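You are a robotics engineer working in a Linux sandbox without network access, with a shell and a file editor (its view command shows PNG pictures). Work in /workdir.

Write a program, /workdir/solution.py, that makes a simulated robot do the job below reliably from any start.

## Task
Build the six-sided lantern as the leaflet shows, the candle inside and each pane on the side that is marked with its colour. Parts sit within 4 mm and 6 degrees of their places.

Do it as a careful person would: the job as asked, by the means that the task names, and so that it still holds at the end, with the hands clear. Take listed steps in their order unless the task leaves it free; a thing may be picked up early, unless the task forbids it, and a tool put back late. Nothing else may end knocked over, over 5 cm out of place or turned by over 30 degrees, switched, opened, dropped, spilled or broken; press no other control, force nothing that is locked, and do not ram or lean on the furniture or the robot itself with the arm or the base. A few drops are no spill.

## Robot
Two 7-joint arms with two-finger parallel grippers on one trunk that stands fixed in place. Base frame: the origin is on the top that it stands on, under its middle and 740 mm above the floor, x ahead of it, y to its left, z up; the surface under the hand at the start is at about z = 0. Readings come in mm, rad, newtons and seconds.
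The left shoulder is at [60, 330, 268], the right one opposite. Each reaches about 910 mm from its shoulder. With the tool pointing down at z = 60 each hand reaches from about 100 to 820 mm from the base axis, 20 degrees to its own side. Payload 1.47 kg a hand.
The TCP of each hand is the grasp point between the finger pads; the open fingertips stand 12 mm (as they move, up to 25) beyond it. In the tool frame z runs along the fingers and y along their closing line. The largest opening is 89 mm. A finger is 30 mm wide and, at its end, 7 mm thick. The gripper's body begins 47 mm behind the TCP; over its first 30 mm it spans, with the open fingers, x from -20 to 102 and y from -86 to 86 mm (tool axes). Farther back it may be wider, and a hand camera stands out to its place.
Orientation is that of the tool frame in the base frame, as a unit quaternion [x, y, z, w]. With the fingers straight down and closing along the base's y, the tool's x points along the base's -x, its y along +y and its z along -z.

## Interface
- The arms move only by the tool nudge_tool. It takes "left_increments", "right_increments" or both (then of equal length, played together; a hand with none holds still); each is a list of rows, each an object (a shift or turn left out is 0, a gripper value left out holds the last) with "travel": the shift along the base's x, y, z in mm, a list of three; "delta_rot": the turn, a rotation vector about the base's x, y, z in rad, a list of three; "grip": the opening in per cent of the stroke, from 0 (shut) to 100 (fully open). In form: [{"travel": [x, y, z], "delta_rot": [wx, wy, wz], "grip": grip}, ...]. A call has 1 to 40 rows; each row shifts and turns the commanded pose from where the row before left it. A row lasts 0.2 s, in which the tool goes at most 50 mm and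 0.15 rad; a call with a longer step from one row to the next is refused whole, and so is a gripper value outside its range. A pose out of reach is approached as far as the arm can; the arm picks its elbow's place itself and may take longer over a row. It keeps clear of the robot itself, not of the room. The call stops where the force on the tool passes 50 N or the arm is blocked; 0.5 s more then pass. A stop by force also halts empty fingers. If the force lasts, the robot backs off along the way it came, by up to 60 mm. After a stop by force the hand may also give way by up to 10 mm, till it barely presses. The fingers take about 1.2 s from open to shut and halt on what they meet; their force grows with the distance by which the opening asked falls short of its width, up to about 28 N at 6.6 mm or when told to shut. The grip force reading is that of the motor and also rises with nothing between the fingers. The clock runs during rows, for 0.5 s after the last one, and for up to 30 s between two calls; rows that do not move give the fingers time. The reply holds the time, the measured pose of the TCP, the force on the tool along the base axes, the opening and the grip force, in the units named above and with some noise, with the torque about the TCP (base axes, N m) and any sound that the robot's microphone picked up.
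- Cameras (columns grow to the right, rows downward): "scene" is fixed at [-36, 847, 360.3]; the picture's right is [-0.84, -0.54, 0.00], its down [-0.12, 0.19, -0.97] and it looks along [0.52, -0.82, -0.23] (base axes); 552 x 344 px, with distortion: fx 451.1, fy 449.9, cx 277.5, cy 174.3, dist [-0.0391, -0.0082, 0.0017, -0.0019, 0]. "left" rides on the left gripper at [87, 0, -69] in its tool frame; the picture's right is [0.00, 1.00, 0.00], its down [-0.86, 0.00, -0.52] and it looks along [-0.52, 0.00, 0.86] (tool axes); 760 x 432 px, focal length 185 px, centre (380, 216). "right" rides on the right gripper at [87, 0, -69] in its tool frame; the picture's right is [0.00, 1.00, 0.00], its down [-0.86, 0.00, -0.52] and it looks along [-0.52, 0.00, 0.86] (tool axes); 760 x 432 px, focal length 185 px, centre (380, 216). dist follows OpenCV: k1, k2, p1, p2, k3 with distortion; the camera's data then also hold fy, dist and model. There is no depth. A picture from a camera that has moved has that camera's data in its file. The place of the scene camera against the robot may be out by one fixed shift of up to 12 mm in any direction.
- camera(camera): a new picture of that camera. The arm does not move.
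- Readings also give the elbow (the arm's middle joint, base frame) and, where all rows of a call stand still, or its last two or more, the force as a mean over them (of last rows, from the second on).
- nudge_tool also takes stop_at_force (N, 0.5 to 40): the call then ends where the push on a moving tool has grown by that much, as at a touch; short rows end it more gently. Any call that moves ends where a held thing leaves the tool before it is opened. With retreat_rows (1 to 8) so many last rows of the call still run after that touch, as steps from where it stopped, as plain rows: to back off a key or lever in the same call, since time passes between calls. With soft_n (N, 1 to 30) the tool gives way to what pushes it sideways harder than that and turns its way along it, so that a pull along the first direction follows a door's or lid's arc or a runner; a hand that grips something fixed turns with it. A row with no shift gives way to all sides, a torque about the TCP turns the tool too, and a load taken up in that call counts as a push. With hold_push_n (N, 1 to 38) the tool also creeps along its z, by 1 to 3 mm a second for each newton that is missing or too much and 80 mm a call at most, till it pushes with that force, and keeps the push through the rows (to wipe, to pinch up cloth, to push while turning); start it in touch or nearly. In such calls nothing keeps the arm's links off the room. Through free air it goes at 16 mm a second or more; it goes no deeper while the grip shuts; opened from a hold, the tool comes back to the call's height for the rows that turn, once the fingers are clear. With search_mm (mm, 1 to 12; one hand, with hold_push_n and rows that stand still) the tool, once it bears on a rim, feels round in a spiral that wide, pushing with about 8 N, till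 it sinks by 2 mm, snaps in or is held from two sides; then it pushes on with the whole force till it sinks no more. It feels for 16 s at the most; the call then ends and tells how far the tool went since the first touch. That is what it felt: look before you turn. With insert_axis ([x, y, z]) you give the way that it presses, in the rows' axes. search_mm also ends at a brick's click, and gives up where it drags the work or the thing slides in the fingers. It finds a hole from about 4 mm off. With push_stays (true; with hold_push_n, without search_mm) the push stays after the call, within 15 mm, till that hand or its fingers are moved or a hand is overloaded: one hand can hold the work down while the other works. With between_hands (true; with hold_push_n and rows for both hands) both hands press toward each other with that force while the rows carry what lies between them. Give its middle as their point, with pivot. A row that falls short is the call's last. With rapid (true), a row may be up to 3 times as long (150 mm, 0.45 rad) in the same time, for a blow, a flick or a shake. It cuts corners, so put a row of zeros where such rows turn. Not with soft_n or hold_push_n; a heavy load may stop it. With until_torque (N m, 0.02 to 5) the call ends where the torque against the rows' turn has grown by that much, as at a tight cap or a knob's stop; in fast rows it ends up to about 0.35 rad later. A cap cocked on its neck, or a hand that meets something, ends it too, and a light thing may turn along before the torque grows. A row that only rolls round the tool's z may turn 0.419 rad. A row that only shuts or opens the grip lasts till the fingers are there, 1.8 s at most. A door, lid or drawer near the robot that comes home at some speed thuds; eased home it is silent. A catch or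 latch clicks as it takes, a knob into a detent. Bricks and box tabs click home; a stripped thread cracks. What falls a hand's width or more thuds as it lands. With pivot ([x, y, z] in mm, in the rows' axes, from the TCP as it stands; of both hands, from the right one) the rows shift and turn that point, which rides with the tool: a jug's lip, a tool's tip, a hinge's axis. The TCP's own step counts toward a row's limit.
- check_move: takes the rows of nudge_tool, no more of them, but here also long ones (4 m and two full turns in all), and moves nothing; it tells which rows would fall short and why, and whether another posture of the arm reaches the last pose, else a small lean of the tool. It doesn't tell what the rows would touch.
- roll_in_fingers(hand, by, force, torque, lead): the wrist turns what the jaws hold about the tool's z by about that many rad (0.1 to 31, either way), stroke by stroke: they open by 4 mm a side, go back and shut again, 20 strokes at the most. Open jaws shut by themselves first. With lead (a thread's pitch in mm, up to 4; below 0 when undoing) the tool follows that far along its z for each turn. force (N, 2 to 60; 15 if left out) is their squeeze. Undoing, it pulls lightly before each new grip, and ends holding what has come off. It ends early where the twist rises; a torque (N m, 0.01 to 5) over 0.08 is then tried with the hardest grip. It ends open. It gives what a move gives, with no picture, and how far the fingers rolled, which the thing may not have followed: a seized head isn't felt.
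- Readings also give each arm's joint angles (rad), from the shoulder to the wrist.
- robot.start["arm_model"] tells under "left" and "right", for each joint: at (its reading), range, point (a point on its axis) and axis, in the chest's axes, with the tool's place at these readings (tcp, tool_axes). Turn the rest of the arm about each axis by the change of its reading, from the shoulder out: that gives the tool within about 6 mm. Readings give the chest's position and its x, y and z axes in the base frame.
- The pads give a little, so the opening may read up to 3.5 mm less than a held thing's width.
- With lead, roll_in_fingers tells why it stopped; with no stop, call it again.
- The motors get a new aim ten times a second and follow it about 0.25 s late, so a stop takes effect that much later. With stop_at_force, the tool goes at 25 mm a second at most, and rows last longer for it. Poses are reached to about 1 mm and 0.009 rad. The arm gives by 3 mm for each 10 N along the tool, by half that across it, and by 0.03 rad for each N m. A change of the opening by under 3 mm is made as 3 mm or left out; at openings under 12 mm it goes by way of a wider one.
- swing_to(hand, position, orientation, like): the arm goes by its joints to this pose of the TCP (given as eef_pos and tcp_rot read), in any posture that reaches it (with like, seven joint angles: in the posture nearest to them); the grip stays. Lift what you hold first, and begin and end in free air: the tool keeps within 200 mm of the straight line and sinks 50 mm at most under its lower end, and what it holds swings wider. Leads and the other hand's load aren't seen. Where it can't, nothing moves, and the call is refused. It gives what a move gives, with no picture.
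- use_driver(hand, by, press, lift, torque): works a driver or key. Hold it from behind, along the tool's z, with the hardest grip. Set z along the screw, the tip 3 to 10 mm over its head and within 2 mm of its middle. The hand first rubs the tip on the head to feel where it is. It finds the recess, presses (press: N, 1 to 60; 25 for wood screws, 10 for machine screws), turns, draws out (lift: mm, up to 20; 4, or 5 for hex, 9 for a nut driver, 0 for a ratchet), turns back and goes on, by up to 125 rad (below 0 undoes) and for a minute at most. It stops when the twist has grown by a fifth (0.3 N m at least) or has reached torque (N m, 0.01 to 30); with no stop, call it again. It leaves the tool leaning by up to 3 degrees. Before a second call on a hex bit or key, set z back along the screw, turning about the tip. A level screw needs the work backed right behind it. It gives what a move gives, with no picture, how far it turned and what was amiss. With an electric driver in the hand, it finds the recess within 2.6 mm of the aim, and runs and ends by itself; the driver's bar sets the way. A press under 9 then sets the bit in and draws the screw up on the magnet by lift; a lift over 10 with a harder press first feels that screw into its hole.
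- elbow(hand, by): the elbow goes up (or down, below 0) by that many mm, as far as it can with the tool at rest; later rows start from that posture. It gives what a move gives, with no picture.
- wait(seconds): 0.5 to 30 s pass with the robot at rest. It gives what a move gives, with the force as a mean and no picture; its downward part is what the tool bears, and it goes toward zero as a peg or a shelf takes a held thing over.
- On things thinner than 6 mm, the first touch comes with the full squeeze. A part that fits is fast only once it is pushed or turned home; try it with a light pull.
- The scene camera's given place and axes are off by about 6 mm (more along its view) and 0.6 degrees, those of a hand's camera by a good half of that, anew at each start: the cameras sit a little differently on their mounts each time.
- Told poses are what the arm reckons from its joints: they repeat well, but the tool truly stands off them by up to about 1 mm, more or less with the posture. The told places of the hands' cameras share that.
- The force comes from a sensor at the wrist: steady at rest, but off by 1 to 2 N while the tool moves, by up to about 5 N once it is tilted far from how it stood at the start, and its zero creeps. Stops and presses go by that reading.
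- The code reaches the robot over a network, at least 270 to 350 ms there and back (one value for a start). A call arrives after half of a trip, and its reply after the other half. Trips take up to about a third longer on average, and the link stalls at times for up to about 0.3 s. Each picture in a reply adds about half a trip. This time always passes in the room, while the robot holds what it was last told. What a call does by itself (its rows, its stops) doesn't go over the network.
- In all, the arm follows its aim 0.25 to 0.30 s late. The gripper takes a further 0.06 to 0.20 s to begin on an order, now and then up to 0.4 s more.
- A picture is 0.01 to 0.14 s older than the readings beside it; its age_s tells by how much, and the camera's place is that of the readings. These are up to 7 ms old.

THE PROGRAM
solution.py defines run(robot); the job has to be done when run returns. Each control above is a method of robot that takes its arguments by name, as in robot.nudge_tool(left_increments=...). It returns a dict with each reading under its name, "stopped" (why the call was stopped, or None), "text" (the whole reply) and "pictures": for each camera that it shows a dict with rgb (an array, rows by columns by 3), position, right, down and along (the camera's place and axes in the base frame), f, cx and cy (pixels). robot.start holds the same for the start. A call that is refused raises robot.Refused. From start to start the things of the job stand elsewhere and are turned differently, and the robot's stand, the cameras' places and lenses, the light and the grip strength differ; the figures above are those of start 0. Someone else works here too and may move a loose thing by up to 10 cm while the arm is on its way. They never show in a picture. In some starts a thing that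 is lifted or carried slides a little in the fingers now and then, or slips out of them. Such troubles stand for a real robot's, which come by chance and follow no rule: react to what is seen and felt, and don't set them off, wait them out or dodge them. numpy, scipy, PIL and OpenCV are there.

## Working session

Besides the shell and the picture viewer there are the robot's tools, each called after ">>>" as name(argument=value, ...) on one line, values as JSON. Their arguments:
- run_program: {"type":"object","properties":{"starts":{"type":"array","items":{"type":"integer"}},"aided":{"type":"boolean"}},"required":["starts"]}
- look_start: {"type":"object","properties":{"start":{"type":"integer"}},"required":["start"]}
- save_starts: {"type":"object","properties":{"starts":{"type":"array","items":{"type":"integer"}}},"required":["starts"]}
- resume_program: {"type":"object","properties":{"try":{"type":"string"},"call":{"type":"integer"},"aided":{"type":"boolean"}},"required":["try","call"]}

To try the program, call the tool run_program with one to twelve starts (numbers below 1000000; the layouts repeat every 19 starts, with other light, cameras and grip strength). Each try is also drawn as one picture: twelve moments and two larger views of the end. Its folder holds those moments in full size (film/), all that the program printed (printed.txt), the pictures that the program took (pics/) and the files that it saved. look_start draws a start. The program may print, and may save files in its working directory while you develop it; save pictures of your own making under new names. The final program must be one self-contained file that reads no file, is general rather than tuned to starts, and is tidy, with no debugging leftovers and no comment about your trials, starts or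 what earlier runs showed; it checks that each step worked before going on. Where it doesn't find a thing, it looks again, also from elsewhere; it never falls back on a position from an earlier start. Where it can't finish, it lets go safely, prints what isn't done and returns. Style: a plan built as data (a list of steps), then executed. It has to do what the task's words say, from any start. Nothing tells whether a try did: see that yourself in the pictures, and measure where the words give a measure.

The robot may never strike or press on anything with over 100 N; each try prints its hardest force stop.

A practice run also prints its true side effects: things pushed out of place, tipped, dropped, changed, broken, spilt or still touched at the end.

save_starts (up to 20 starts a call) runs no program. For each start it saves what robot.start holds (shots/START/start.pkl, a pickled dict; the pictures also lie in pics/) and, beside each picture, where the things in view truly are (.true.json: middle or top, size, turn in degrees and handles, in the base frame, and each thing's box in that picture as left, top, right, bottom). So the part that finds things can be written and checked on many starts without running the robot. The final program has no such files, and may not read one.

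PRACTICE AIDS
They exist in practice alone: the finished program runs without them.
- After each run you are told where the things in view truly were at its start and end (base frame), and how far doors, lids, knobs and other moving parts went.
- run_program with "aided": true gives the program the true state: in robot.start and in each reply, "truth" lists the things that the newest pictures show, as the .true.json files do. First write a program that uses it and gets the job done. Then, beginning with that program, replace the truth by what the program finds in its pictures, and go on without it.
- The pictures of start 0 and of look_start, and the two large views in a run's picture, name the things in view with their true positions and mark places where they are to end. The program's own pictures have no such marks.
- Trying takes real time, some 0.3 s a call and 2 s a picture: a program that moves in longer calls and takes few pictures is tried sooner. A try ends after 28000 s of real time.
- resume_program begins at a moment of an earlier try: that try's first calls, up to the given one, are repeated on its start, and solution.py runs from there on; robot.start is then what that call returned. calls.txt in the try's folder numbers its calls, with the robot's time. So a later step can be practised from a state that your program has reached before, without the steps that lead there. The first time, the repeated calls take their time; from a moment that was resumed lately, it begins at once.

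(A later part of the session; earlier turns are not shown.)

>>> run_program(starts=[1,2,3,6,8,9,10,12], aided=true)

```text
start 1: the program ran to its end; ended at 3759 s after 1421 calls; force stops 0; side effects: hex post1 was dropped, not set down; hex post4 was dropped, not set down; hex post0 was dropped, not set down; picture: runs/028_start1/film.png
truly, at the start (base frame, mm): lantern plinth middle [226.0, 97.0, 11.0], turned 67.0 degrees; lantern post middle [212.0, 414.0, 70.0], turned -92.0 degrees; lantern post middle [210.0, 359.0, 70.0], turned -92.0 degrees; lantern post middle [208.0, 304.0, 70.0], turned -92.0 degrees; lantern post middle [272.0, 411.0, 70.0], turned -92.0 degrees; lantern post middle [270.0, 356.0, 70.0], turned -92.0 degrees; lantern post middle [268.0, 301.0, 70.0], turned -92.0 degrees; orange pane middle [314.0, -153.0, 62.0], turned -62.0 degrees; green pane middle [363.0, -127.0, 62.0], turned -62.0 degrees; blue pane middle [353.0, -227.0, 62.0], turned -62.0 degrees; orange pane middle [450.0, -176.0, 62.0], turned -62.0 degrees; green pane middle [408.0, -103.0, 62.0], turned -62.0 degrees; blue pane middle [402.0, -202.0, 62.0], turned -62.0 degrees; flameless votive middle [359.0, 79.0, 34.0], turned -90.0 degrees; lantern roof middle [427.0, 453.0, 51.0], turned 74.0 degrees; pane holder middle [381.0, -165.0, 12.0], turned -62.0 degrees
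truly, at the end (base frame, mm): lantern plinth middle [226.0, 97.0, 11.0], turned 67.0 degrees; lantern post middle [190.0, 145.0, 70.0], turned 126.0 degrees; lantern post middle [263.0, 49.0, 70.0], turned -54.0 degrees; lantern post middle [167.0, 90.0, 70.0], turned -174.0 degrees; lantern post middle [203.0, 42.0, 70.0], turned -114.0 degrees; lantern post middle [181.0, 196.0, 9.0], turned -37.0 degrees; lantern post middle [250.0, 152.0, 70.0], turned 67.0 degrees; orange pane middle [314.0, -153.0, 62.0], turned -62.0 degrees; green pane middle [363.0, -127.0, 62.0], turned -62.0 degrees; blue pane middle [353.0, -227.0, 62.0], turned -62.0 degrees; orange pane middle [450.0, -176.0, 62.0], turned -62.0 degrees; green pane middle [408.0, -103.0, 62.0], turned -62.0 degrees; blue pane middle [402.0, -202.0, 62.0], turned -62.0 degrees; flameless votive middle [227.0, 97.0, 42.0], turned -128.0 degrees; lantern roof middle [427.0, 453.0, 51.0], turned 74.0 degrees; pane holder middle [381.0, -165.0, 12.0], turned -62.0 degrees
comma [226.5, 262.4, 279.6]
[398] SOUND ['heard: thud']
[398] post: the left arm did not get there (stopped in row 17 (left hand): the held thing left the tool; the commanded pose is now the measured one)
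[431] FOUND None [('lantern post', [181.0, 196.0, 9.0], -37.0, 90)]
[491] FOUND None [('lantern post', [181.0, 196.0, 9.0], -37.0, 90)]
[523] FOUND None [('lantern post', [181.0, 196.0, 9.0], -37.0, 90)]
[555] FOUND None [('lantern post', [181.0, 196.0, 9.0], -37.0, 90)]
[587] FOUND None [('lantern post', [181.0, 196.0, 9.0], -37.0, 90)]
[619] FOUND None [('lantern post', [181.0, 196.0, 9.0], -37.0, 90)]
[651] FOUND None [('lantern post', [181.0, 196.0, 9.0], -37.0, 90)]
[683] FOUND None [('lantern post', [181.0, 196.0, 9.0], -37.0, 90)]
[715] FOUND None [('lantern post', [181.0, 196.0, 9.0], -37.0, 90)]
[747] FOUND None [('lantern post', [181.0, 196.0, 9.0], -37.0, 90)]
[779] FOUND None [('lantern post', [181.0, 196.0, 9.0], -37.0, 90)]
[811] FOUND None [('lantern post', [181.0, 196.0, 9.0], -37.0, 90)]
[843] FOUND None [('lantern post', [181.0, 196.0, 9.0], -37.0, 90)]
[875] FOUND None [('lantern post', [181.0, 196.0, 9.0], -37.0, 90)]
[907] FOUND None [('lantern post', [181.0, 196.0, 9.0], -37.0, 90)]
[939] FOUND None [('lantern post', [181.0, 196.0, 9.0], -37.0, 90)]
[971] FOUND None [('lantern post', [181.0, 196.0, 9.0], -37.0, 90)]
[1003] FOUND None [('lantern post', [181.0, 196.0, 9.0], -37.0, 90)]
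[1035] FOUND None [('lantern post', [181.0, 196.0, 9.0], -37.0, 90)]
[1067] FOUND None [('lantern post', [181.0, 196.0, 9.0], -37.0, 90)]
[1099] FOUND None [('lantern post', [181.0, 196.0, 9.0], -37.0, 90)]
[1131] FOUND None [('lantern post', [181.0, 196.0, 9.0], -37.0, 90)]
[1163] FOUND None [('lantern post', [181.0, 196.0, 9.0], -37.0, 90)]
[1195] FOUND None [('lantern post', [181.0, 196.0, 9.0], -37.0, 90)]
[1227] FOUND None [('lantern post', [181.0, 196.0, 9.0], -37.0, 90)]
[1259] FOUND None [('lantern post', [181.0, 196.0, 9.0], -37.0, 90)]
[1291] FOUND None [('lantern post', [181.0, 196.0, 9.0], -37.0, 90)]
[1323] FOUND None [('lantern post', [181.0, 196.0, 9.0], -37.0, 90)]
[1355] FOUND None [('lantern post', [181.0, 196.0, 9.0], -37.0, 90)]
[1387] FOUND None [('lantern post', [181.0, 196.0, 9.0], -37.0, 90)]
[1419] FOUND None [('lantern post', [181.0, 196.0, 9.0], -37.0, 90)]
[1419] Stopped: no post can be got into its place.
[1421] Not done: post, blue pane, green pane, orange pane, blue pane, green pane, orange pane, roof.
time 3758.9 cpu 1399

start 2: the program ran to its end; ended at 1973 s after 941 calls; force stops 0; side effects: none; picture: runs/028_start2/film.png
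truly, at the start (base frame, mm): lantern plinth middle [276.0, 156.0, 11.0], turned 23.0 degrees; lantern post middle [235.0, 421.0, 70.0], turned -90.0 degrees; lantern post middle [234.0, 366.0, 70.0], turned -90.0 degrees; lantern post middle [234.0, 311.0, 70.0], turned -90.0 degrees; lantern post middle [295.0, 421.0, 70.0], turned -90.0 degrees; lantern post middle [294.0, 366.0, 70.0], turned -90.0 degrees; lantern post middle [294.0, 311.0, 70.0], turned -90.0 degrees; orange pane middle [238.0, -1.0, 62.0], turned -100.0 degrees; green pane middle [293.0, -10.0, 62.0], turned -100.0 degrees; blue pane middle [224.0, -84.0, 62.0], turned -100.0 degrees; orange pane middle [333.0, -102.0, 62.0], turned -100.0 degrees; green pane middle [343.0, -19.0, 62.0], turned -100.0 degrees; blue pane middle [279.0, -93.0, 62.0], turned -100.0 degrees; flameless votive middle [419.0, 41.0, 34.0], turned 80.0 degrees; lantern roof middle [476.0, 462.0, 51.0], turned 178.0 degrees; leaflet middle [629.0, 100.0, 133.0], turned -90.0 degrees
truly, at the end (base frame, mm): lantern plinth middle [276.0, 156.0, 11.0], turned 23.0 degrees; lantern post middle [228.0, 192.0, 70.0], turned 142.0 degrees; lantern post middle [268.0, 97.0, 70.0], turned -97.0 degrees; lantern post middle [220.0, 133.0, 70.0], turned -158.0 degrees; lantern post middle [331.0, 179.0, 70.0], turned 22.0 degrees; lantern post middle [324.0, 120.0, 70.0], turned -37.0 degrees; lantern post middle [284.0, 216.0, 70.0], turned 83.0 degrees; orange pane middle [244.0, 115.0, 76.0], turned 143.0 degrees; green pane middle [256.0, 204.0, 76.0], turned 23.0 degrees; blue pane middle [224.0, 163.0, 76.0], turned -98.0 degrees; orange pane middle [308.0, 198.0, 76.0], turned -37.0 degrees; green pane middle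 [296.0, 108.0, 76.0], turned -157.0 degrees; blue pane middle [327.0, 150.0, 76.0], turned -97.0 degrees; lantern roof middle [276.0, 156.0, 173.0], turned 143.0 degrees; post holder middle [264.0, 366.0, 11.0], turned -91.0 degrees; leaflet middle [629.0, 100.0, 133.0], turned -90.0 degrees
ere (stopped in row 3 (right hand): the arm was blocked (forearm on something outside); the commanded pose is now the measured one)
[631] stopped follow<glide<rise<free_hands<look_for stopped in row 3 (right hand): the arm was blocked (forearm on somethi [360.5, -310.7, 199.4]
[631] LEANT follow<glide<rise<free_hands<look_for
[631] blue pane: the right arm did not get there (stopped in row 3 (right hand): the arm was blocked (forearm on something outside); the commanded pose is now the measured one)
[632] stopped follow<glide<rise<free_hands<look_for stopped in row 3 (right hand): the arm was blocked (forearm on somethi [360.7, -310.8, 216.0]
[632] LEANT follow<glide<rise<free_hands<look_for
[632] blue pane: the right arm did not get there (stopped in row 3 (right hand): the arm was blocked (forearm on something outside); the commanded pose is now the measured one)
[633] stopped follow<glide<rise<free_hands<look_for stopped in row 3 (right hand): the arm was blocked (forearm on somethi [360.3, -311.2, 232.6]
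[633] LEANT follow<glide<rise<free_hands<look_for
[633] blue pane: the right arm did not get there (stopped in row 3 (right hand): the arm was blocked (forearm on something outside); the commanded pose is now the measured one)
[634] stopped follow<glide<rise<free_hands<look_for stopped in row 5 (right hand): the arm was blocked (forearm on somethi [360.1, -311.7, 264.5]
[634] LEANT follow<glide<rise<free_hands<look_for
[634] blue pane: the right arm did not get there (stopped in row 5 (right hand): the arm was blocked (forearm on something outside); the commanded pose is now the measured one)
[649] FOUND ('table', '[ 398. -329.    2.] err [-1.  -0.2  0. ] lean 90.0/90 yaw 90/-90') 
[651] WAY pass right cost 300 lean 0
[672] TWO SIDES pane s0.40 [  0.1   1.  107.2 179.2   0.8  -0.3] [420.  60. 261.] err [-1.2 -0.7 -0.4] lean 0.9/180 yaw 179/0
[674] WAY seat left cost 0 lean 1
[805] orange pane: INJECTED DROP u 0.66
[820] FOUND ('table', '[297.  33.  27.] err [-0.9 -0.1  3. ] lean 69.9/71 yaw 22/23') 
[823] WAY move left cost 640 lean 15
[851] FOUND ('table', '[305. 540.   2.] err [-0.9  0.5  0. ] lean 90.0/90 yaw 10/-170') 
[854] WAY pass left cost 311 lean 0
[866] REPOSTURE left travel<pass_over<fetch
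[876] TWO SIDES pane s0.47 [  -0.5   -0.4  108.6 -179.7   -0.6    0.1] [421. -60. 269.] err [-1.2 -0.7 -2. ] lean 0.3/0 yaw 180/0
[878] WAY seat right cost 0 lean 0
[936] REPOSTURE left travel<confirm<fetch
[940] The lantern is built.
time 1972.4 cpu 223

start 3: the program ran to its end; ended at 1710 s after 675 calls; force stops 0; side effects: none; picture: runs/028_start3/film.png
truly, at the start (base frame, mm): lantern plinth middle [429.0, -2.0, 11.0], turned 180.0 degrees; lantern post middle [156.0, 172.0, 70.0], turned -62.0 degrees; lantern post middle [182.0, 123.0, 70.0], turned -62.0 degrees; lantern post middle [207.0, 74.0, 70.0], turned -62.0 degrees; lantern post middle [209.0, 200.0, 70.0], turned -62.0 degrees; lantern post middle [235.0, 151.0, 70.0], turned -62.0 degrees; lantern post middle [260.0, 102.0, 70.0], turned -62.0 degrees; orange pane middle [359.0, -189.0, 62.0], turned -123.0 degrees; green pane middle [406.0, -219.0, 62.0], turned -123.0 degrees; blue pane middle [314.0, -260.0, 62.0], turned -123.0 degrees; orange pane middle [406.0, -319.0, 62.0], turned -123.0 degrees; green pane middle [449.0, -247.0, 62.0], turned -123.0 degrees; blue pane middle [360.0, -290.0, 62.0], turned -123.0 degrees; flameless votive middle [260.0, -4.0, 34.0], turned -114.0 degrees; lantern roof middle [457.0, 353.0, 51.0], turned -152.0 degrees; pane holder middle [381.0, -253.0, 12.0], turned -123.0 degrees
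truly, at the end (base frame, mm): lantern plinth middle [429.0, -2.0, 11.0], turned 180.0 degrees; lantern post middle [399.0, -54.0, 70.0], turned -120.0 degrees; lantern post middle [359.0, -42.0, 9.0], turned 31.0 degrees; lantern post middle [460.0, 50.0, 70.0], turned 60.0 degrees; lantern post middle [369.0, -2.0, 70.0], turned 180.0 degrees; lantern post middle [399.0, 50.0, 70.0], turned 120.0 degrees; lantern post middle [459.0, -54.0, 70.0], turned -60.0 degrees; orange pane middle [359.0, -189.0, 62.0], turned -123.0 degrees; green pane middle [406.0, -219.0, 62.0], turned -123.0 degrees; blue pane middle [314.0, -260.0, 62.0], turned -123.0 degrees; orange pane middle [406.0, -319.0, 62.0], turned -123.0 degrees; green pane middle [449.0, -247.0, 62.0], turned -123.0 degrees; blue pane middle [360.0, -290.0, 62.0], turned -123.0 degrees; flameless votive middle [429.0, -2.0, 42.0], turned -115.0 degrees; lantern roof middle [457.0, 353.0, 51.0], turned -152.0 degrees; pane holder middle [381.0, -253.0, 12.0], turned -123.0 degrees
 0.3 -0.1 -0. ] lean 90.0/90 yaw -149/31') 
[421] NO WAY ways
[421] NO WAY shoves
[435] FOUND ('table', '[359. -42.   9.] err [ 0.3 -0.  -0.3] lean 90.0/90 yaw -149/31') 
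[435] NO WAY ways
[435] NO WAY shoves
[449] FOUND ('table', '[359. -42.   9.] err [ 0.4 -0.1 -0.3] lean 90.0/90 yaw -149/31') 
[449] NO WAY ways
[449] NO WAY shoves
[463] FOUND ('table', '[359. -42.   9.] err [ 0.2  0.  -0. ] lean 90.0/90 yaw -149/31') 
[463] NO WAY ways
[463] NO WAY shoves
[477] FOUND ('table', '[359. -42.   9.] err [ 0.4 -0.2 -0. ] lean 90.0/90 yaw -149/31') 
[477] NO WAY ways
[477] NO WAY shoves
[491] FOUND ('table', '[359. -42.   9.] err [ 0.3  0.1 -0. ] lean 90.0/90 yaw -149/31') 
[491] NO WAY ways
[491] NO WAY shoves
[505] FOUND ('table', '[359. -42.   9.] err [ 0.4  0.1 -0. ] lean 90.0/90 yaw -149/31') 
[505] NO WAY ways
[505] NO WAY shoves
[519] FOUND ('table', '[359. -42.   9.] err [ 0.3 -0.1 -0. ] lean 90.0/90 yaw -149/31') 
[519] NO WAY ways
[519] NO WAY shoves
[533] FOUND ('table', '[360. -42.   9.] err [ 0.6 -0.3 -0. ] lean 90.0/90 yaw -149/31') 
[533] NO WAY ways
[533] NO WAY shoves
[547] FOUND ('table', '[359. -42.   9.] err [ 0.4 -0.  -0.3] lean 90.0/90 yaw -149/31') 
[547] NO WAY ways
[547] NO WAY shoves
[561] FOUND ('table', '[359. -42.   9.] err [ 0.4 -0.1 -0.2] lean 90.0/90 yaw -149/31') 
[561] NO WAY ways
[561] NO WAY shoves
[575] FOUND ('table', '[359. -42.   9.] err [ 0.2  0.1 -0.1] lean 90.0/90 yaw -149/31') 
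[575] NO WAY ways
[575] NO WAY shoves
[589] FOUND ('table', '[359. -42.   9.] err [ 0.2  0.1 -0. ] lean 90.0/90 yaw -149/31') 
[589] NO WAY ways
[589] NO WAY shoves
[603] FOUND ('table', '[359. -42.   9.] err [ 0.3  0.1 -0. ] lean 90.0/90 yaw -149/31') 
[603] NO WAY ways
[603] NO WAY shoves
[617] FOUND ('table', '[359. -42.   9.] err [ 0.4 -0.1 -0.1] lean 90.0/90 yaw -149/31') 
[617] NO WAY ways
[617] NO WAY shoves
[631] FOUND ('table', '[359. -42.   9.] err [ 0.4  0.1 -0.1] lean 90.0/90 yaw -149/31') 
[631] NO WAY ways
[631] NO WAY shoves
[645] FOUND ('table', '[359. -42.   9.] err [ 0.4 -0.3 -0. ] lean 90.0/90 yaw -149/31') 
[645] NO WAY ways
[645] NO WAY shoves
[659] FOUND ('table', '[359. -42.   9.] err [ 0.4 -0.1  0. ] lean 90.0/90 yaw -149/31') 
[659] NO WAY ways
[659] NO WAY shoves
[673] FOUND ('table', '[359. -42.   9.] err [ 0.3  0.1 -0. ] lean 90.0/90 yaw -149/31') 
[673] Stopped: no post can be got into its place.
[675] Not done: post, blue pane, green pane, orange pane, blue pane, green pane, orange pane, roof.
time 1709.7 cpu 533

start 6: the program ran to its end; ended at 74 s after 39 calls; force stops 0; side effects: none; picture: runs/028_start6/film.png
truly, at the start (base frame, mm): lantern plinth middle [409.0, -72.0, 11.0], turned 174.0 degrees; lantern post middle [284.0, 264.0, 70.0], turned -82.0 degrees; lantern post middle [293.0, 210.0, 70.0], turned -82.0 degrees; lantern post middle [301.0, 155.0, 70.0], turned -82.0 degrees; lantern post middle [344.0, 273.0, 70.0], turned -82.0 degrees; lantern post middle [352.0, 219.0, 70.0], turned -82.0 degrees; lantern post middle [360.0, 164.0, 70.0], turned -82.0 degrees; orange pane middle [265.0, -212.0, 62.0], turned -113.0 degrees; green pane middle [316.0, -233.0, 62.0], turned -113.0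 degrees; blue pane middle [232.0, -289.0, 62.0], turned -113.0 degrees; orange pane middle [333.0, -332.0, 62.0], turned -113.0 degrees; green pane middle [363.0, -254.0, 62.0], turned -113.0 degrees; blue pane middle [283.0, -311.0, 62.0], turned -113.0 degrees; flameless votive middle [118.0, 237.0, 34.0], turned 164.0 degrees; lantern roof middle [567.0, 306.0, 51.0], turned -74.0 degrees; pane holder middle [297.0, -271.0, 12.0], turned -113.0 degrees
truly, at the end (base frame, mm): lantern plinth middle [409.0, -72.0, 11.0], turned 174.0 degrees; lantern post middle [284.0, 264.0, 70.0], turned -82.0 degrees; lantern post middle [293.0, 210.0, 70.0], turned -82.0 degrees; lantern post middle [301.0, 155.0, 70.0], turned -82.0 degrees; lantern post middle [344.0, 273.0, 70.0], turned -82.0 degrees; lantern post middle [352.0, 219.0, 70.0], turned -82.0 degrees; lantern post middle [360.0, 164.0, 70.0], turned -82.0 degrees; orange pane middle [265.0, -212.0, 62.0], turned -113.0 degrees; green pane middle [316.0, -233.0, 62.0], turned -113.0 degrees; blue pane middle [232.0, -289.0, 62.0], turned -113.0 degrees; orange pane middle [333.0, -332.0, 62.0], turned -113.0 degrees; green pane middle [363.0, -254.0, 62.0], turned -113.0 degrees; blue pane middle [283.0, -311.0, 62.0], turned -113.0 degrees; flameless votive middle [118.0, 237.0, 34.0], turned 164.0 degrees; lantern roof middle [567.0, 306.0, 51.0], turned -74.0 degrees; pane holder middle [297.0, -271.0, 12.0], turned -113.0 degrees
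[29] NO WAY ways
[29] Stopped: no hand gets at the next part.
[31] Not done: candle, post, post, post, post, post, post, blue pane, green pane, orange pane, blue pane, green pane, orange pane, roof.
time 74.3 cpu 11

start 8: the program ran to its end; ended at 2509 s after 1096 calls; force stops 0; side effects: none; picture: runs/028_start8/film.png
truly, at the start (base frame, mm): lantern plinth middle [350.0, 128.0, 11.0], turned 157.0 degrees; lantern post middle [218.0, 467.0, 70.0], turned -105.0 degrees; lantern post middle [204.0, 414.0, 70.0], turned -105.0 degrees; lantern post middle [190.0, 361.0, 70.0], turned -105.0 degrees; lantern post middle [276.0, 452.0, 70.0], turned -105.0 degrees; lantern post middle [262.0, 399.0, 70.0], turned -105.0 degrees; lantern post middle [248.0, 345.0, 70.0], turned -105.0 degrees; orange pane middle [255.0, -46.0, 62.0], turned -92.0 degrees; green pane middle [310.0, -48.0, 62.0], turned -92.0 degrees; blue pane middle [252.0, -130.0, 62.0], turned -92.0 degrees; orange pane middle [362.0, -134.0, 62.0], turned -92.0 degrees; green pane middle [361.0, -49.0, 62.0], turned -92.0 degrees; blue pane middle [307.0, -132.0, 62.0], turned -92.0 degrees; flameless votive middle [178.0, 163.0, 34.0], turned -93.0 degrees; lantern roof middle [428.0, 441.0, 51.0], turned -54.0 degrees; leaflet middle [579.0, 100.0, 133.0], turned -90.0 degrees
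truly, at the end (base frame, mm): lantern plinth middle [348.0, 128.0, 11.0], turned 155.0 degrees; lantern post middle [299.0, 93.0, 70.0], turned -145.0 degrees; lantern post middle [403.0, 103.0, 70.0], turned -25.0 degrees; lantern post middle [343.0, 188.0, 70.0], turned 93.0 degrees; lantern post middle [397.0, 163.0, 70.0], turned 36.0 degrees; lantern post middle [354.0, 69.0, 70.0], turned -84.0 degrees; lantern post middle [294.0, 153.0, 70.0], turned 156.0 degrees; orange pane middle [255.0, -46.0, 62.0], turned -92.0 degrees; green pane middle [302.0, 38.0, 2.0], turned -113.0 degrees; blue pane middle [378.0, 86.0, 76.0], turned -146.0 degrees; orange pane middle [362.0, -134.0, 62.0], turned -92.0 degrees; green pane middle [326.0, 81.0, 76.0], turned 155.0 degrees; blue pane middle [307.0, -132.0, 62.0], turned -92.0 degrees; flameless votive middle [348.0, 128.0, 42.0], turned -58.0 degrees; lantern roof middle [428.0, 441.0, 51.0], turned -54.0 degrees; leaflet middle [579.0, 100.0, 133.0], turned -90.0 degrees
 ] lean 90.0/90 yaw -113/-113') 
[731] WAY move left cost 756 lean 20
[741] green pane: the fingers did not get hold of it
[756] FOUND ('table', '[303.  39.   2.] err [1.  0.6 0. ] lean 90.0/90 yaw 67/-113') 
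[759] WAY move left cost 756 lean 20
[769] green pane: the fingers did not get hold of it
[784] FOUND ('table', '[303.  39.   2.] err [1.  0.7 0. ] lean 90.0/90 yaw -113/-113') 
[786] WAY move right cost 706 lean 20
[796] green pane: the fingers did not get hold of it
[812] FOUND ('table', '[303.  39.   2.] err [0.9 0.6 0. ] lean 90.0/90 yaw 67/-113') 
[815] WAY move left cost 756 lean 20
[825] green pane: the fingers did not get hold of it
[840] FOUND ('table', '[303.  39.   2.] err [0.8 0.7 0. ] lean 90.0/90 yaw -113/-113') 
[842] WAY move right cost 706 lean 20
[853] green pane: the fingers did not get hold of it
[869] FOUND ('table', '[303.  39.   2.] err [0.9 0.6 0. ] lean 90.0/90 yaw -113/-113') 
[872] WAY move left cost 756 lean 20
[883] green pane: the fingers did not get hold of it
[898] FOUND ('table', '[303.  39.   2.] err [0.9 0.8 0. ] lean 90.0/90 yaw -113/-113') 
[900] WAY move right cost 706 lean 20
[910] green pane: the fingers did not get hold of it
[926] FOUND ('table', '[303.  39.   2.] err [0.9 0.8 0. ] lean 90.0/90 yaw -113/-113') 
[929] WAY move left cost 756 lean 20
[939] green pane: the fingers did not get hold of it
[954] FOUND ('table', '[303.  39.   2.] err [1.  0.6 0. ] lean 90.0/90 yaw 67/-113') 
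[956] WAY move right cost 778 lean 20
[966] green pane: the fingers did not get hold of it
[982] FOUND ('table', '[303.  39.   2.] err [0.8 0.7 0. ] lean 90.0/90 yaw -113/-113') 
[985] WAY move left cost 756 lean 20
[995] green pane: the fingers did not get hold of it
[1010] FOUND ('table', '[303.  39.   2.] err [0.9 0.7 0. ] lean 90.0/90 yaw -113/-113') 
[1012] WAY move right cost 706 lean 20
[1022] green pane: the fingers did not get hold of it
[1038] FOUND ('table', '[303.  39.   2.] err [1.  0.7 0. ] lean 90.0/90 yaw -113/-113') 
[1041] WAY move left cost 756 lean 20
[1051] green pane: the fingers did not get hold of it
[1066] FOUND ('table', '[303.  39.   2.] err [0.8 0.7 0. ] lean 90.0/90 yaw -113/-113') 
[1068] WAY move right cost 706 lean 20
[1078] green pane: the fingers did not get hold of it
[1094] FOUND ('table', '[303.  39.   2.] err [0.9 0.7 0. ] lean 90.0/90 yaw -113/-113') 
[1094] Stopped: no pane can be got into its place.
[1096] Not done: orange pane, blue pane, green pane, orange pane, roof.
time 2509.2 cpu 370

start 9: the program ran to its end; ended at 2026 s after 899 calls; force stops 0; side effects: none; picture: runs/028_start9/film.png
truly, at the start (base frame, mm): lantern plinth middle [408.0, 76.0, 11.0], turned -164.0 degrees; lantern post middle [197.0, 290.0, 70.0], turned -88.0 degrees; lantern post middle [199.0, 235.0, 70.0], turned -88.0 degrees; lantern post middle [201.0, 180.0, 70.0], turned -88.0 degrees; lantern post middle [256.0, 292.0, 70.0], turned -88.0 degrees; lantern post middle [259.0, 238.0, 70.0], turned -88.0 degrees; lantern post middle [261.0, 183.0, 70.0], turned -88.0 degrees; orange pane middle [312.0, -177.0, 62.0], turned -78.0 degrees; green pane middle [366.0, -165.0, 62.0], turned -78.0 degrees;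 blue pane middle [330.0, -259.0, 62.0], turned -78.0 degrees; orange pane middle [438.0, -236.0, 62.0], turned -78.0 degrees; green pane middle [416.0, -154.0, 62.0], turned -78.0 degrees; blue pane middle [384.0, -247.0, 62.0], turned -78.0 degrees; flameless votive middle [307.0, -58.0, 34.0], turned 55.0 degrees; lantern roof middle [457.0, 312.0, 51.0], turned -81.0 degrees; leaflet middle [654.0, 9.0, 133.0], turned -91.0 degrees
truly, at the end (base frame, mm): lantern plinth middle [408.0, 76.0, 11.0], turned -164.0 degrees; lantern post middle [196.0, 290.0, 70.0], turned -89.0 degrees; lantern post middle [422.0, 134.0, 70.0], turned 75.0 degrees; lantern post middle [393.0, 17.0, 70.0], turned -103.0 degrees; lantern post middle [350.0, 59.0, 70.0], turned -165.0 degrees; lantern post middle [365.0, 117.0, 70.0], turned 138.0 degrees; lantern post middle [410.0, 365.0, 9.0], turned -50.0 degrees; orange pane middle [312.0, -177.0, 62.0], turned -78.0 degrees; green pane middle [366.0, -165.0, 62.0], turned -78.0 degrees; blue pane middle [330.0, -259.0, 62.0], turned -78.0 degrees; orange pane middle [438.0, -236.0, 62.0], turned -78.0 degrees; green pane middle [416.0, -154.0, 62.0], turned -78.0 degrees; blue pane middle [384.0, -247.0, 62.0], turned -78.0 degrees; flameless votive middle [408.0, 76.0, 42.0], turned 108.0 degrees; lantern roof middle [460.0, 308.0, 51.0], turned -80.0 degrees; pane holder middle [373.0, -207.0, 12.0], turned -78.0 degrees
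w -142/-102
[253] WAY seat right cost 85 lean 10
[382] SOUND ['heard: thud']
[383] post: INJECTED DROP u 0.34
[398] FOUND ('table', '[362. 196.   9.] err [-1.  -0.5 -0. ] lean 90.0/90 yaw -56/-55') 
[400] WAY move left cost 651 lean 20
[413] REPOSTURE left travel<lay_down<free_hands<look_for
[431] FOUND ('table', '[338. 460.   9.] err [ 0.4 -0.2 -0.3] lean 90.0/90 yaw -65/115') 
[433] WAY move left cost 600 lean 0
[461] FOUND ('table', '[338. 461.   9.] err [ 0.3 -0.5 -0.2] lean 90.0/90 yaw -65/115') 
[463] WAY move left cost 600 lean 0
[491] FOUND ('table', '[339. 460.   9.] err [ 0.3 -0.9 -0.1] lean 90.0/90 yaw -65/115') 
[493] WAY move left cost 600 lean 0
[521] FOUND ('table', '[339. 460.   9.] err [-0.3 -0.3 -0.2] lean 90.0/90 yaw -65/-65') 
[523] WAY move left cost 600 lean 0
[551] FOUND ('table', '[340. 459.   9.] err [-0.2 -0.3 -0.2] lean 90.0/90 yaw -65/115') 
[553] WAY move left cost 600 lean 0
[581] FOUND ('table', '[339. 459.   9.] err [-0.1 -1.4 -0.1] lean 90.0/90 yaw -65/115') 
[583] WAY move left cost 600 lean 0
[611] FOUND ('table', '[339. 459.   9.] err [ 0.8 -0.5 -0.1] lean 90.0/90 yaw -65/115') 
[613] WAY move left cost 600 lean 0
[641] FOUND ('table', '[338. 459.   9.] err [ 0.2 -0.7 -0.3] lean 90.0/90 yaw -65/115') 
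[643] WAY move left cost 600 lean 0
[671] FOUND ('table', '[338. 460.   9.] err [-0.2 -1.  -0.2] lean 90.0/90 yaw 115/115') 
[673] WAY move left cost 600 lean 0
[683] stopped follow<glide<rise<take<fetch stopped in row 17 (left hand): the held thing left the tool; the comma [331.5, 458.1, 280.8]
[683] SOUND ['heard: thud']
[683] post: the left arm did not get there (stopped in row 17 (left hand): the held thing left the tool; the commanded pose is now the measured one)
[698] FOUND ('table', '[410. 363.   9.] err [ 0.9 -1.4 -0.2] lean 90.0/90 yaw 130/-50') 
[700] WAY move left cost 724 lean 40
[738] FOUND ('table', '[409. 363.   9.] err [ 0.3 -0.2 -0.3] lean 90.0/90 yaw 130/-50') 
[740] WAY move left cost 724 lean 40
[779] FOUND ('table', '[409. 363.   9.] err [-0.5 -1.2 -0. ] lean 90.0/90 yaw 130/-50') 
[781] WAY move left cost 724 lean 40
[819] FOUND ('table', '[409. 364.   9.] err [-0.7 -0.5 -0.1] lean 90.0/90 yaw 130/-51') 
[821] WAY move left cost 724 lean 40
[859] FOUND ('table', '[409. 364.   9.] err [-0.6 -0.9  0.5] lean 90.0/90 yaw 130/-50') 
[859] Stopped: no post can be got into its place.
[861] Not done: post, post, blue pane, green pane, orange pane, blue pane, green pane, orange pane, roof.
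time 2025.7 cpu 339

start 10: the program ran to its end; ended at 1855 s after 910 calls; force stops 0; side effects: none; picture: runs/028_start10/film.png
truly, at the start (base frame, mm): lantern plinth middle [368.0, 31.0, 11.0], turned -42.0 degrees; lantern post middle [194.0, 331.0, 70.0], turned -104.0 degrees; lantern post middle [180.0, 277.0, 70.0], turned -104.0 degrees; lantern post middle [167.0, 224.0, 70.0], turned -104.0 degrees; lantern post middle [252.0, 316.0, 70.0], turned -104.0 degrees; lantern post middle [238.0, 263.0, 70.0], turned -104.0 degrees; lantern post middle [225.0, 209.0, 70.0], turned -104.0 degrees; orange pane middle [242.0, -158.0, 62.0], turned -84.0 degrees; green pane middle [297.0, -153.0, 62.0], turned -84.0 degrees; blue pane middle [250.0, -242.0, 62.0], turned -84.0 degrees; orange pane middle [360.0, -231.0, 62.0], turned -84.0 degrees; green pane middle [348.0, -148.0, 62.0], turned -84.0 degrees; blue pane middle [305.0, -236.0, 62.0], turned -84.0 degrees; flameless votive middle [214.0, -41.0, 34.0], turned 155.0 degrees; lantern roof middle [415.0, 375.0, 51.0], turned -116.0 degrees; leaflet middle [625.0, -124.0, 133.0], turned -90.0 degrees
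truly, at the end (base frame, mm): lantern plinth middle [368.0, 31.0, 11.0], turned -42.0 degrees; lantern post middle [323.0, 71.0, 70.0], turned 139.0 degrees; lantern post middle [311.0, 12.0, 70.0], turned -162.0 degrees; lantern post middle [356.0, -27.0, 70.0], turned -102.0 degrees; lantern post middle [425.0, 50.0, 70.0], turned 18.0 degrees; lantern post middle [413.0, -9.0, 70.0], turned -42.0 degrees; orange pane middle [419.0, 20.0, 76.0], turned -102.0 degrees; orange pane middle [317.0, 42.0, 76.0], turned -102.0 degrees; green pane middle [333.0, -7.0, 76.0], turned 139.0 degrees; blue pane middle [384.0, -18.0, 76.0], turned -162.0 degrees; lantern roof middle [368.0, 31.0, 173.0], turned -162.0 degrees; pane holder middle [299.0, -195.0, 12.0], turned -85.0 degrees; leaflet middle [625.0, -124.0, 133.0], turned -90.0 degrees; post holder middle [209.0, 270.0, 11.0], turned -104.0 degrees
(left hand): the held thing left the tool; the comman [251.9, 315.7, 195.7]
[315] post: the left arm did not get there (stopped in row 5 (left hand): the held thing left the tool; the commanded pose is now the measured one)
[323] FOUND ('post holder', '[253. 316.  70.] err [ 0.7 -0.2 -0. ] lean 0.0/0 yaw -105/-106') 
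[376] TWO SIDES post s0.34 [  1.    0.6 -18.    0.2  -0.6   0. ] [419.  56. 247.] err [-0.7  0.5 -5.7] lean 1.0/0 yaw 150/150
[387] JAM post None
[401] JAM post None
[409] TWO SIDES post s0.25 [ 0.9 -0.   0.4  0.1 -0.7  0. ] [420.  55. 249.] err [-0.5 -0.1 -5.4] lean 1.0/0 yaw 150/151
[422] JAM post None
[486] stopped follow<glide<rise<take<fetch stopped in row 5 (right hand): the held thing left the tool; the comma [294.4, -153.2, 185.7]
[486] green pane: the right arm did not get there (stopped in row 5 (right hand): the held thing left the tool; the commanded pose is now the measured one)
[502] FOUND ('table', '[ 292. -152.   55.] err [ 1.   0.7 -7.1] lean 5.9/5 yaw 95/-84') 
[504] WAY move right cost 400 lean 6
[527] TWO SIDES pane s0.40 [  2.2  -0.1 -11.6  -0.4  -1.1  -0.3] [421. -55. 245.] err [0.3 1.3 0.2] lean 1.3/1 yaw -0/180
[536] TWO SIDES pane s0.39 [-0.3  0.2 -8.3  0.1  0.2  0.2] [420. -53. 237.] err [1.1 1.2 0.8] lean 0.4/1 yaw -0/-180
[560] FOUND ('table', '[ 299. -152.   62.] err [-0.   0.9  0. ] lean 5.0/5 yaw 95/-84') 
[562] WAY seat right cost 0 lean 5
[575] SOUND ['heard: thud']
[576] green pane: INJECTED DROP u 0.71
[592] FOUND ('table', '[ 440. -192.    2.] err [-0.9 -0.7  0. ] lean 90.0/90 yaw -152/-151') 
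[594] WAY pass right cost 322 lean 0
[605] green pane: the fingers did not get hold of it
[620] FOUND ('table', '[ 470. -174.    2.] err [0.3 1.1 0. ] lean 90.0/90 yaw 33/-147') 
[622] WAY pass right cost 300 lean 0
[642] TWO SIDES pane s0.39 [-0.3 -1.6  0.6 -0.4 -0.  -0.7] [420.  60. 259.] err [-0.3  0.   0.1] lean 0.6/180 yaw -1/180
[644] WAY seat left cost 80 lean 20
[761] SOUND ['heard: thud']
[762] green pane: INJECTED DROP u 0.84
[777] FOUND ('table', '[ 420. -177.   26.] err [-2.3  0.9 -0.5] lean 90.0/90 yaw -59/-55') 
[779] WAY pass right cost 333 lean 0
[799] TWO SIDES pane s0.50 [  -1.9   -0.3  112.8 -179.7   -0.5    0.3] [420.  50. 287.] err [ 0.2 -0.5 -3. ] lean 0.4/180 yaw 90/90
[801] WAY seat left cost 40 lean 10
[878] SOUND ['heard: thud']
[879] roof: INJECTED DROP u 0.44
[886] FOUND ('roof', '[445. 280.  51.] err [ 1.  -0.4 -0. ] lean 0.0/0 yaw -1/-120') 
[910] The lantern is built.
time 1855.0 cpu 170

start 12: the program ran to its end; ended at 2773 s after 1252 calls; force stops 0; side effects: none; picture: runs/028_start12/film.png
truly, at the start (base frame, mm): lantern plinth middle [347.0, 21.0, 11.0], turned -101.0 degrees; lantern post middle [222.0, 305.0, 70.0], turned -73.0 degrees; lantern post middle [239.0, 252.0, 70.0], turned -73.0 degrees; lantern post middle [255.0, 199.0, 70.0], turned -73.0 degrees; lantern post middle [280.0, 322.0, 70.0], turned -73.0 degrees; lantern post middle [296.0, 270.0, 70.0], turned -73.0 degrees; lantern post middle [312.0, 217.0, 70.0], turned -73.0 degrees; orange pane middle [264.0, -172.0, 62.0], turned -81.0 degrees; green pane middle [319.0, -163.0, 62.0], turned -81.0 degrees; blue pane middle [278.0, -255.0, 62.0], turned -81.0 degrees; orange pane middle [387.0, -237.0, 62.0], turned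 -81.0 degrees; green pane middle [369.0, -155.0, 62.0], turned -81.0 degrees; blue pane middle [332.0, -246.0, 62.0], turned -81.0 degrees; flameless votive middle [200.0, 47.0, 34.0], turned -19.0 degrees; lantern roof middle [593.0, 288.0, 51.0], turned -41.0 degrees; pane holder middle [324.0, -205.0, 12.0], turned -81.0 degrees
truly, at the end (base frame, mm): lantern plinth middle [347.0, 21.0, 11.0], turned -101.0 degrees; lantern post middle [290.0, 1.0, 70.0], turned -161.0 degrees; lantern post middle [335.0, -38.0, 70.0], turned -101.0 degrees; lantern post middle [358.0, 80.0, 70.0], turned 78.0 degrees; lantern post middle [301.0, 60.0, 70.0], turned 139.0 degrees; lantern post middle [392.0, -18.0, 70.0], turned -40.0 degrees; lantern post middle [403.0, 41.0, 70.0], turned 19.0 degrees; orange pane middle [349.0, 34.0, 67.0], turned -146.0 degrees; green pane middle [295.0, 31.0, 76.0], turned -100.0 degrees; blue pane middle [313.0, -18.0, 76.0], turned -41.0 degrees; orange pane middle [328.0, 71.0, 76.0], turned -160.0 degrees; green pane middle [397.0, 12.0, 76.0], turned -102.0 degrees; blue pane middle [381.0, 61.0, 76.0], turned -40.0 degrees; flameless votive middle [347.0, 21.0, 42.0], turned 69.0 degrees; lantern roof middle [593.0, 288.0, 51.0], turned -41.0 degrees; pane holder middle [323.0, -205.0, 12.0], turned -81.0 degrees
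44.6/46 yaw -146/-146') 
[980] NO WAY ways
[980] NO WAY shoves
[995] FOUND ('table', '[349.  35.  67.] err [-0.1  0.8 -0. ] lean 44.4/46 yaw -146/-146') 
[995] NO WAY ways
[995] NO WAY shoves
[1010] FOUND ('table', '[349.  35.  67.] err [-0.3  0.6 -0.1] lean 44.7/46 yaw -146/-146') 
[1010] NO WAY ways
[1010] NO WAY shoves
[1025] FOUND ('table', '[349.  35.  68.] err [-0.2  0.7  1.2] lean 44.2/46 yaw -146/-146') 
[1025] NO WAY ways
[1025] NO WAY shoves
[1040] FOUND ('table', '[349.  35.  67.] err [-0.3  0.8 -0.2] lean 44.7/46 yaw -146/-146') 
[1040] NO WAY ways
[1040] NO WAY shoves
[1055] FOUND ('table', '[349.  35.  67.] err [-0.2  0.7 -0.5] lean 44.5/46 yaw -146/-146') 
[1055] NO WAY ways
[1055] NO WAY shoves
[1070] FOUND ('table', '[349.  35.  67.] err [-0.2  0.9 -0.3] lean 44.8/46 yaw -146/-146') 
[1070] NO WAY ways
[1070] NO WAY shoves
[1085] FOUND ('table', '[349.  35.  67.] err [-0.2  0.7  0.3] lean 44.3/46 yaw -146/-146') 
[1085] NO WAY ways
[1085] NO WAY shoves
[1100] FOUND ('table', '[349.  35.  66.] err [-0.4  0.9 -0.5] lean 45.0/46 yaw -145/-146') 
[1100] NO WAY ways
[1100] NO WAY shoves
[1115] FOUND ('table', '[349.  35.  67.] err [-0.1  0.9  0.3] lean 44.5/46 yaw -146/-146') 
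[1115] NO WAY ways
[1115] NO WAY shoves
[1130] FOUND ('table', '[349.  35.  66.] err [-0.3  1.  -0.7] lean 44.8/46 yaw -145/-146') 
[1130] NO WAY ways
[1130] NO WAY shoves
[1145] FOUND ('table', '[349.  35.  68.] err [0.1 0.8 1.1] lean 44.3/46 yaw -146/-146') 
[1145] NO WAY ways
[1145] NO WAY shoves
[1160] FOUND ('table', '[349.  35.  67.] err [-0.3  0.8 -0.2] lean 44.7/46 yaw -146/-146') 
[1160] NO WAY ways
[1160] NO WAY shoves
[1175] FOUND ('table', '[349.  35.  67.] err [-0.3  0.8 -0.3] lean 45.1/46 yaw -145/-146') 
[1175] NO WAY ways
[1175] NO WAY shoves
[1190] FOUND ('table', '[349.  35.  67.] err [-0.2  0.7  0.1] lean 44.4/46 yaw -146/-146') 
[1190] NO WAY ways
[1190] NO WAY shoves
[1205] FOUND ('table', '[349.  35.  67.] err [-0.2  0.7  0.5] lean 44.7/46 yaw -146/-146') 
[1205] NO WAY ways
[1205] NO WAY shoves
[1220] FOUND ('table', '[349.  35.  67.] err [-0.3  0.7 -0.1] lean 44.7/46 yaw -146/-146') 
[1220] NO WAY ways
[1220] NO WAY shoves
[1235] FOUND ('table', '[349.  35.  68.] err [-0.1  0.7  0.9] lean 44.2/46 yaw -146/-146') 
[1235] NO WAY ways
[1235] NO WAY shoves
[1250] FOUND ('table', '[349.  35.  67.] err [-0.2  0.9  0.1] lean 44.3/46 yaw -146/-146') 
[1250] Stopped: no pane can be got into its place.
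[1252] Not done: orange pane, roof.
time 2772.4 cpu 520
```

```bash
cd /workdir && cat t31.py | head -60; cat dev.py; ls runs/028_start6; cat runs/028_start6/log.txt | tail -20
```

```text
exec(open('dev.py').read())
import time,re
class R: start=pickle.load(open('shots/0/start.pkl','rb'))
rd=dict(R.start); H=Hand(R,'left',rd),Hand(R,'right',rd)
C=[(f,i,at) for f,i,at,err in pickle.load(open('strays.pkl','rb')) if err<8]
for run,s,n in ((24,7,408),(24,4,479),(24,0,512),(25,1,118),(25,10,92),(25,10,205),(25,2,0),(25,3,0),(25,9,0),(25,6,385)):
    for f in sorted(glob.glob(f'runs/{run:03d}_start{s}/p*.pkl'))[::1 if n else -1]:
        if int(f[-7:-4])>=n:
            T=table_of(LP(f))
            if T.ground.parts: p=T.ground.parts[0]; C.append((f,T.parts.index(p),p.at)); break
ims=[]; cnt={}
for f,i,at in C:
    v=LP(f); T=table_of(v); part=T.parts[i]
    pts=part.kind.rough.filling; oth=T.shape(without=part)
    lifted=[raised(at,by) for by in np.arange(0,6,.5)]
    sunk=[-min(oth.clearance(apply(a,pts)).min(),apply(a,pts)[:,2].min(),0) for a in lifted]
    part.move_to(T.ground,lifted[np.argmin(sunk+0.1*np.arange(len(sunk)))])
    st=[s for s in PLAN if s.kind==part.kind.name and s.colour==part.colour][0]
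    seats=[Seat(T.plinth,a,st.depth) for a in st.seats][:1]
    t0=time.time(); w=next(ways(T,part,seats,H),None)
    how='none'
    if w: how='direct' if w.seat else w.grip.purpose
    else:
        w=next(shoves(T,part,H),None); how='shove' if w else 'none'
    cnt[how]=cnt.get(how,0)+1
    if how in('direct','pass'): continue
    print(f[5:],part.kind.name,part.middle[:3,3].round(),'lean %.0f'%lean_of(at),how,w and w.hand.name,w and w.grip and (w.grip.cost,round(lean_of(part.at@w.grip.tool))),'%.1fs'%(time.time()-t0))
    m=np.full((250,250,3),255,np.uint8); c=part.middle[:3,3]
    P=lambda p:np.int32(np.c_[125-(p[:,1]-c[1])*0.8,125-(p[:,0]-c[0])*0.8])
    for q in P(np.vstack([kit_points(T,part),robot_points(H)])): cv2.circle(m,tuple(q.tolist()),1,(90,90,90))
    for q in P(apply(part.at,part.kind.rough.filling)): cv2.circle(m,tuple(q.tolist()),1,(0,160,0))
    if how=='shove':
        for a,col in ((w.path[1],(0,0,255)),(w.path[-2],(255,0,0))): cv2.polylines(m,[P(apply(a,oblong(-16,16,9.5,0)))],True,col)
    if how=='move':
        for c0,_ in whole_hand(round(w.grip.opening)).solids: cv2.polylines(m,[cv2.convexHull(P(apply(part.at@w.grip.tool,c0)))],True,(255,0,255))
    cv2.putText(m,f[5:-4]+' '+how,(2,14),0,0.45,(0,0,255),1); ims.append(m)
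print(cnt); tile(ims,6)
import pickle,glob,sys,os,json
for f in sorted(glob.glob('/workdir/src/[a-y]_*.py')): exec(compile(open(f).read(),f,'exec'))
np.set_printoptions(precision=2,suppress=True,linewidth=200)
def pose_str(at): return '%.2f %.2f %.2f yaw %.2f lean %.2f'%(*at[:3,3],yaw_of(at),lean_of(at))
def draw(view,items,others=None,k=2,grip=False):
    m=cv2.resize(view.rgb[...,::-1].astype(np.uint8),None,fx=k,fy=k,interpolation=cv2.INTER_CUBIC)
    for shape,at in items:
        p,_=shape.outline(apply(inverse(at),view.camera[:3,3])); p=apply(at,p)
        ok=view.shows(p,Shape().add(shape,at),others or Shape())
        for q in view.pixels(p[ok]): cv2.circle(m,tuple(np.rint(((q+.5)*k-.5)*4).astype(int).tolist()),2,(255,255,0),-1,cv2.LINE_AA,2)
    if grip:
        for c,_ in view.gripper.solids[2:]:
            cv2.polylines(m,[cv2.convexHull(np.rint(view.pixels(c)*k).astype(np.int32))],True,(0,0,255))
    return m
def crop(view,m,pts,k,size=(500,400)):
    q=view.pixels(np.atleast_2d(pts)).mean(0)*k
    return cv2.getRectSubPix(m,size,(float(round(q[0]))+.5,float(round(q[1]))+.5))
def tile(ims,n,name='/workdir/v.png'):
    ims=list(ims)
    while len(ims)%n: ims.append(ims[0]*0)
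    cv2.imwrite(name,np.vstack([np.hstack(ims[i:i+n]) for i in range(0,len(ims),n)]))
def LV(run,n,mount=None):
    r=pickle.load(open(glob.glob(f'/workdir/runs/{run:03d}_*/p{n:03d}.pkl')[0],'rb'))
    v=View(r['p'],r.get('mount',np.eye(4)) if mount is None else twist(mount),r['read'][r['hand']+'_opening']); v.rec=r; return v
def ortho(v,at,hw,hh,s):
    j,i=np.meshgrid(np.arange(-hw,hw,s),np.arange(hh,-hh,-s))
    q=v.pixels(apply(at,np.stack([j,i,0*j],-1))).astype(np.float32)
    return cv2.remap(v.rgb[...,::-1].astype(np.uint8),q[...,0],q[...,1],cv2.INTER_CUBIC)
def LP(path,mount=None):
    r=pickle.load(open(path,'rb'))
    v=View(r['p'],r.get('mount',np.eye(4)) if mount is None else twist(mount),r['read'][r['hand']+'_opening']); v.rec=r; v.path=path; return v
def LS(run,s,n): return LP(f'/workdir/runs/{run:03d}_start{s}/p{n:03d}.pkl')
def tags(run,s):
    return [(int(f[-7:-4]),pickle.load(open(f,'rb'))['tag']) for f in sorted(glob.glob(f'/workdir/runs/{run:03d}_start{s}/p*.pkl'))]
def truth_of(d):
    T=[]
    for f in sorted(glob.glob(d+'/p*.pkl'))[:12]: T+=pickle.load(open(f,'rb'))['truth']
    def g(n):
        c=[place(*t['centre'][:2],0,t['yaw']) for t in T if t['name']==n]
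        if c: return c[0]
        key=n.split()[0]
        c={tuple(t['centre']):t for t in T if t['name'].endswith(key)}
        return place(*np.mean([k[:2] for k in c],0),0,list(c.values())[0]['yaw'])
    return {k:g(n) for k,n in dict(plinth='lantern plinth',posts='post holder',panes='pane holder',candle='flameless votive',roof='lantern roof').items()}
def dirs():
    D={}
    for d in sorted(glob.glob('/workdir/runs/01[45]_start*')): D[int(d.split('start')[-1])]=d
    return [D[k] for k in sorted(D)]
def surveys(d): return [LP(f) for f in sorted(glob.glob(d+'/p*.pkl'))[:4]]
def twelve(d):
    F=sorted(glob.glob(d+'/p*.pkl')); M={}
    for f in F[12:]:
        r=pickle.load(open(f,'rb')); M[r['hand']]=r['mount']
        if len(M)==2: break
    V=[LP(f) for f in F[:12]]
    for v in V: v.mount=M.get(v.rec['hand'],v.mount)
    return V
PLINTH=plinth_shape()
def table_of(v):
    T=Table(); s=v.rec['state']; T.marks=s['marks']
    for t,at in zip(T.things,s['things']): t.at=at
    for p,(k,c,th,local,fitted) in zip(T.parts,s['parts']):
        p.colour=c; p.fitted=fitted; p.move_to(None if th is None else (T.things+[T.ground])[th],local)
    return T
def true_in_hand(v,key):
    c=[t for t in v.rec['truth'] if t['name'].endswith(key)]
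    return min(c,key=lambda t:np.linalg.norm(v.tool[:3,3]-t['centre']-[0,0,40]))
calls.txt
film
film.png
log.txt
p002.pkl
p004.pkl
p006.pkl
p008.pkl
p011.pkl
p013.pkl
p015.pkl
p017.pkl
p022.pkl
p024.pkl
p026.pkl
p028.pkl
pics
printed.txt
solution.py
[8 14s] search plinth {'calibrated': False} 413.7 -76.8 1.5 y-5.9 l0.0 0.93
[11 21s] search plinth {'near': True, 'calibrated': False} 412.3 -64.5 0.7 y-5.9 l0.0 0.96
[13 23s] search plinth {'near': True, 'calibrated': False} 411.1 -64.0 1.4 y-5.9 l0.0 0.95
[15 28s] search plinth {'near': True, 'calibrated': False} 416.7 -72.8 1.7 y-5.9 l0.0 0.91
[17 33s] search plinth {'near': True, 'calibrated': False} 406.7 -76.8 1.7 y-5.8 l0.0 0.94
[17 33s] calib right [-4.58  4.79  3.79  0.56 -0.33  0.16] s0.94
[22 45s] search plinth {'near': True, 'calibrated': False} 410.0 -76.2 0.1 y-6.4 l0.0 0.87
[24 48s] search plinth {'near': True, 'calibrated': False} 409.9 -75.9 0.2 y-6.4 l0.0 0.91
[26 53s] search plinth {'near': True, 'calibrated': False} 412.7 -70.7 0.5 y-6.3 l0.0 0.93
[28 58s] search plinth {'near': True, 'calibrated': False} 406.9 -68.6 0.5 y-6.4 l0.0 0.8
[28 58s] calib left [2.95 1.   1.03 0.02 0.2  0.03] s0.88
[28 58s] search roof {} 568.7 306.5 0.0 y-14.4 l0.0 0.99
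[28 58s] search post holder {} 324.9 214.9 0.0 y98.4 l0.0 0.84
[28 58s] search pane holder {} 298.4 -270.7 0.0 y66.7 l0.0 0.84
[28 58s] search candle {} 117.0 239.8 0.0 y0.0 l0.0 0.84
PRINT 29 NO WAY ways
PRINT 29 Stopped: no hand gets at the next part.
PRINT 31 Not done: candle, post, post, post, post, post, post, blue pane, green pane, orange pane, blue pane, green pane, orange pane, roof.
```

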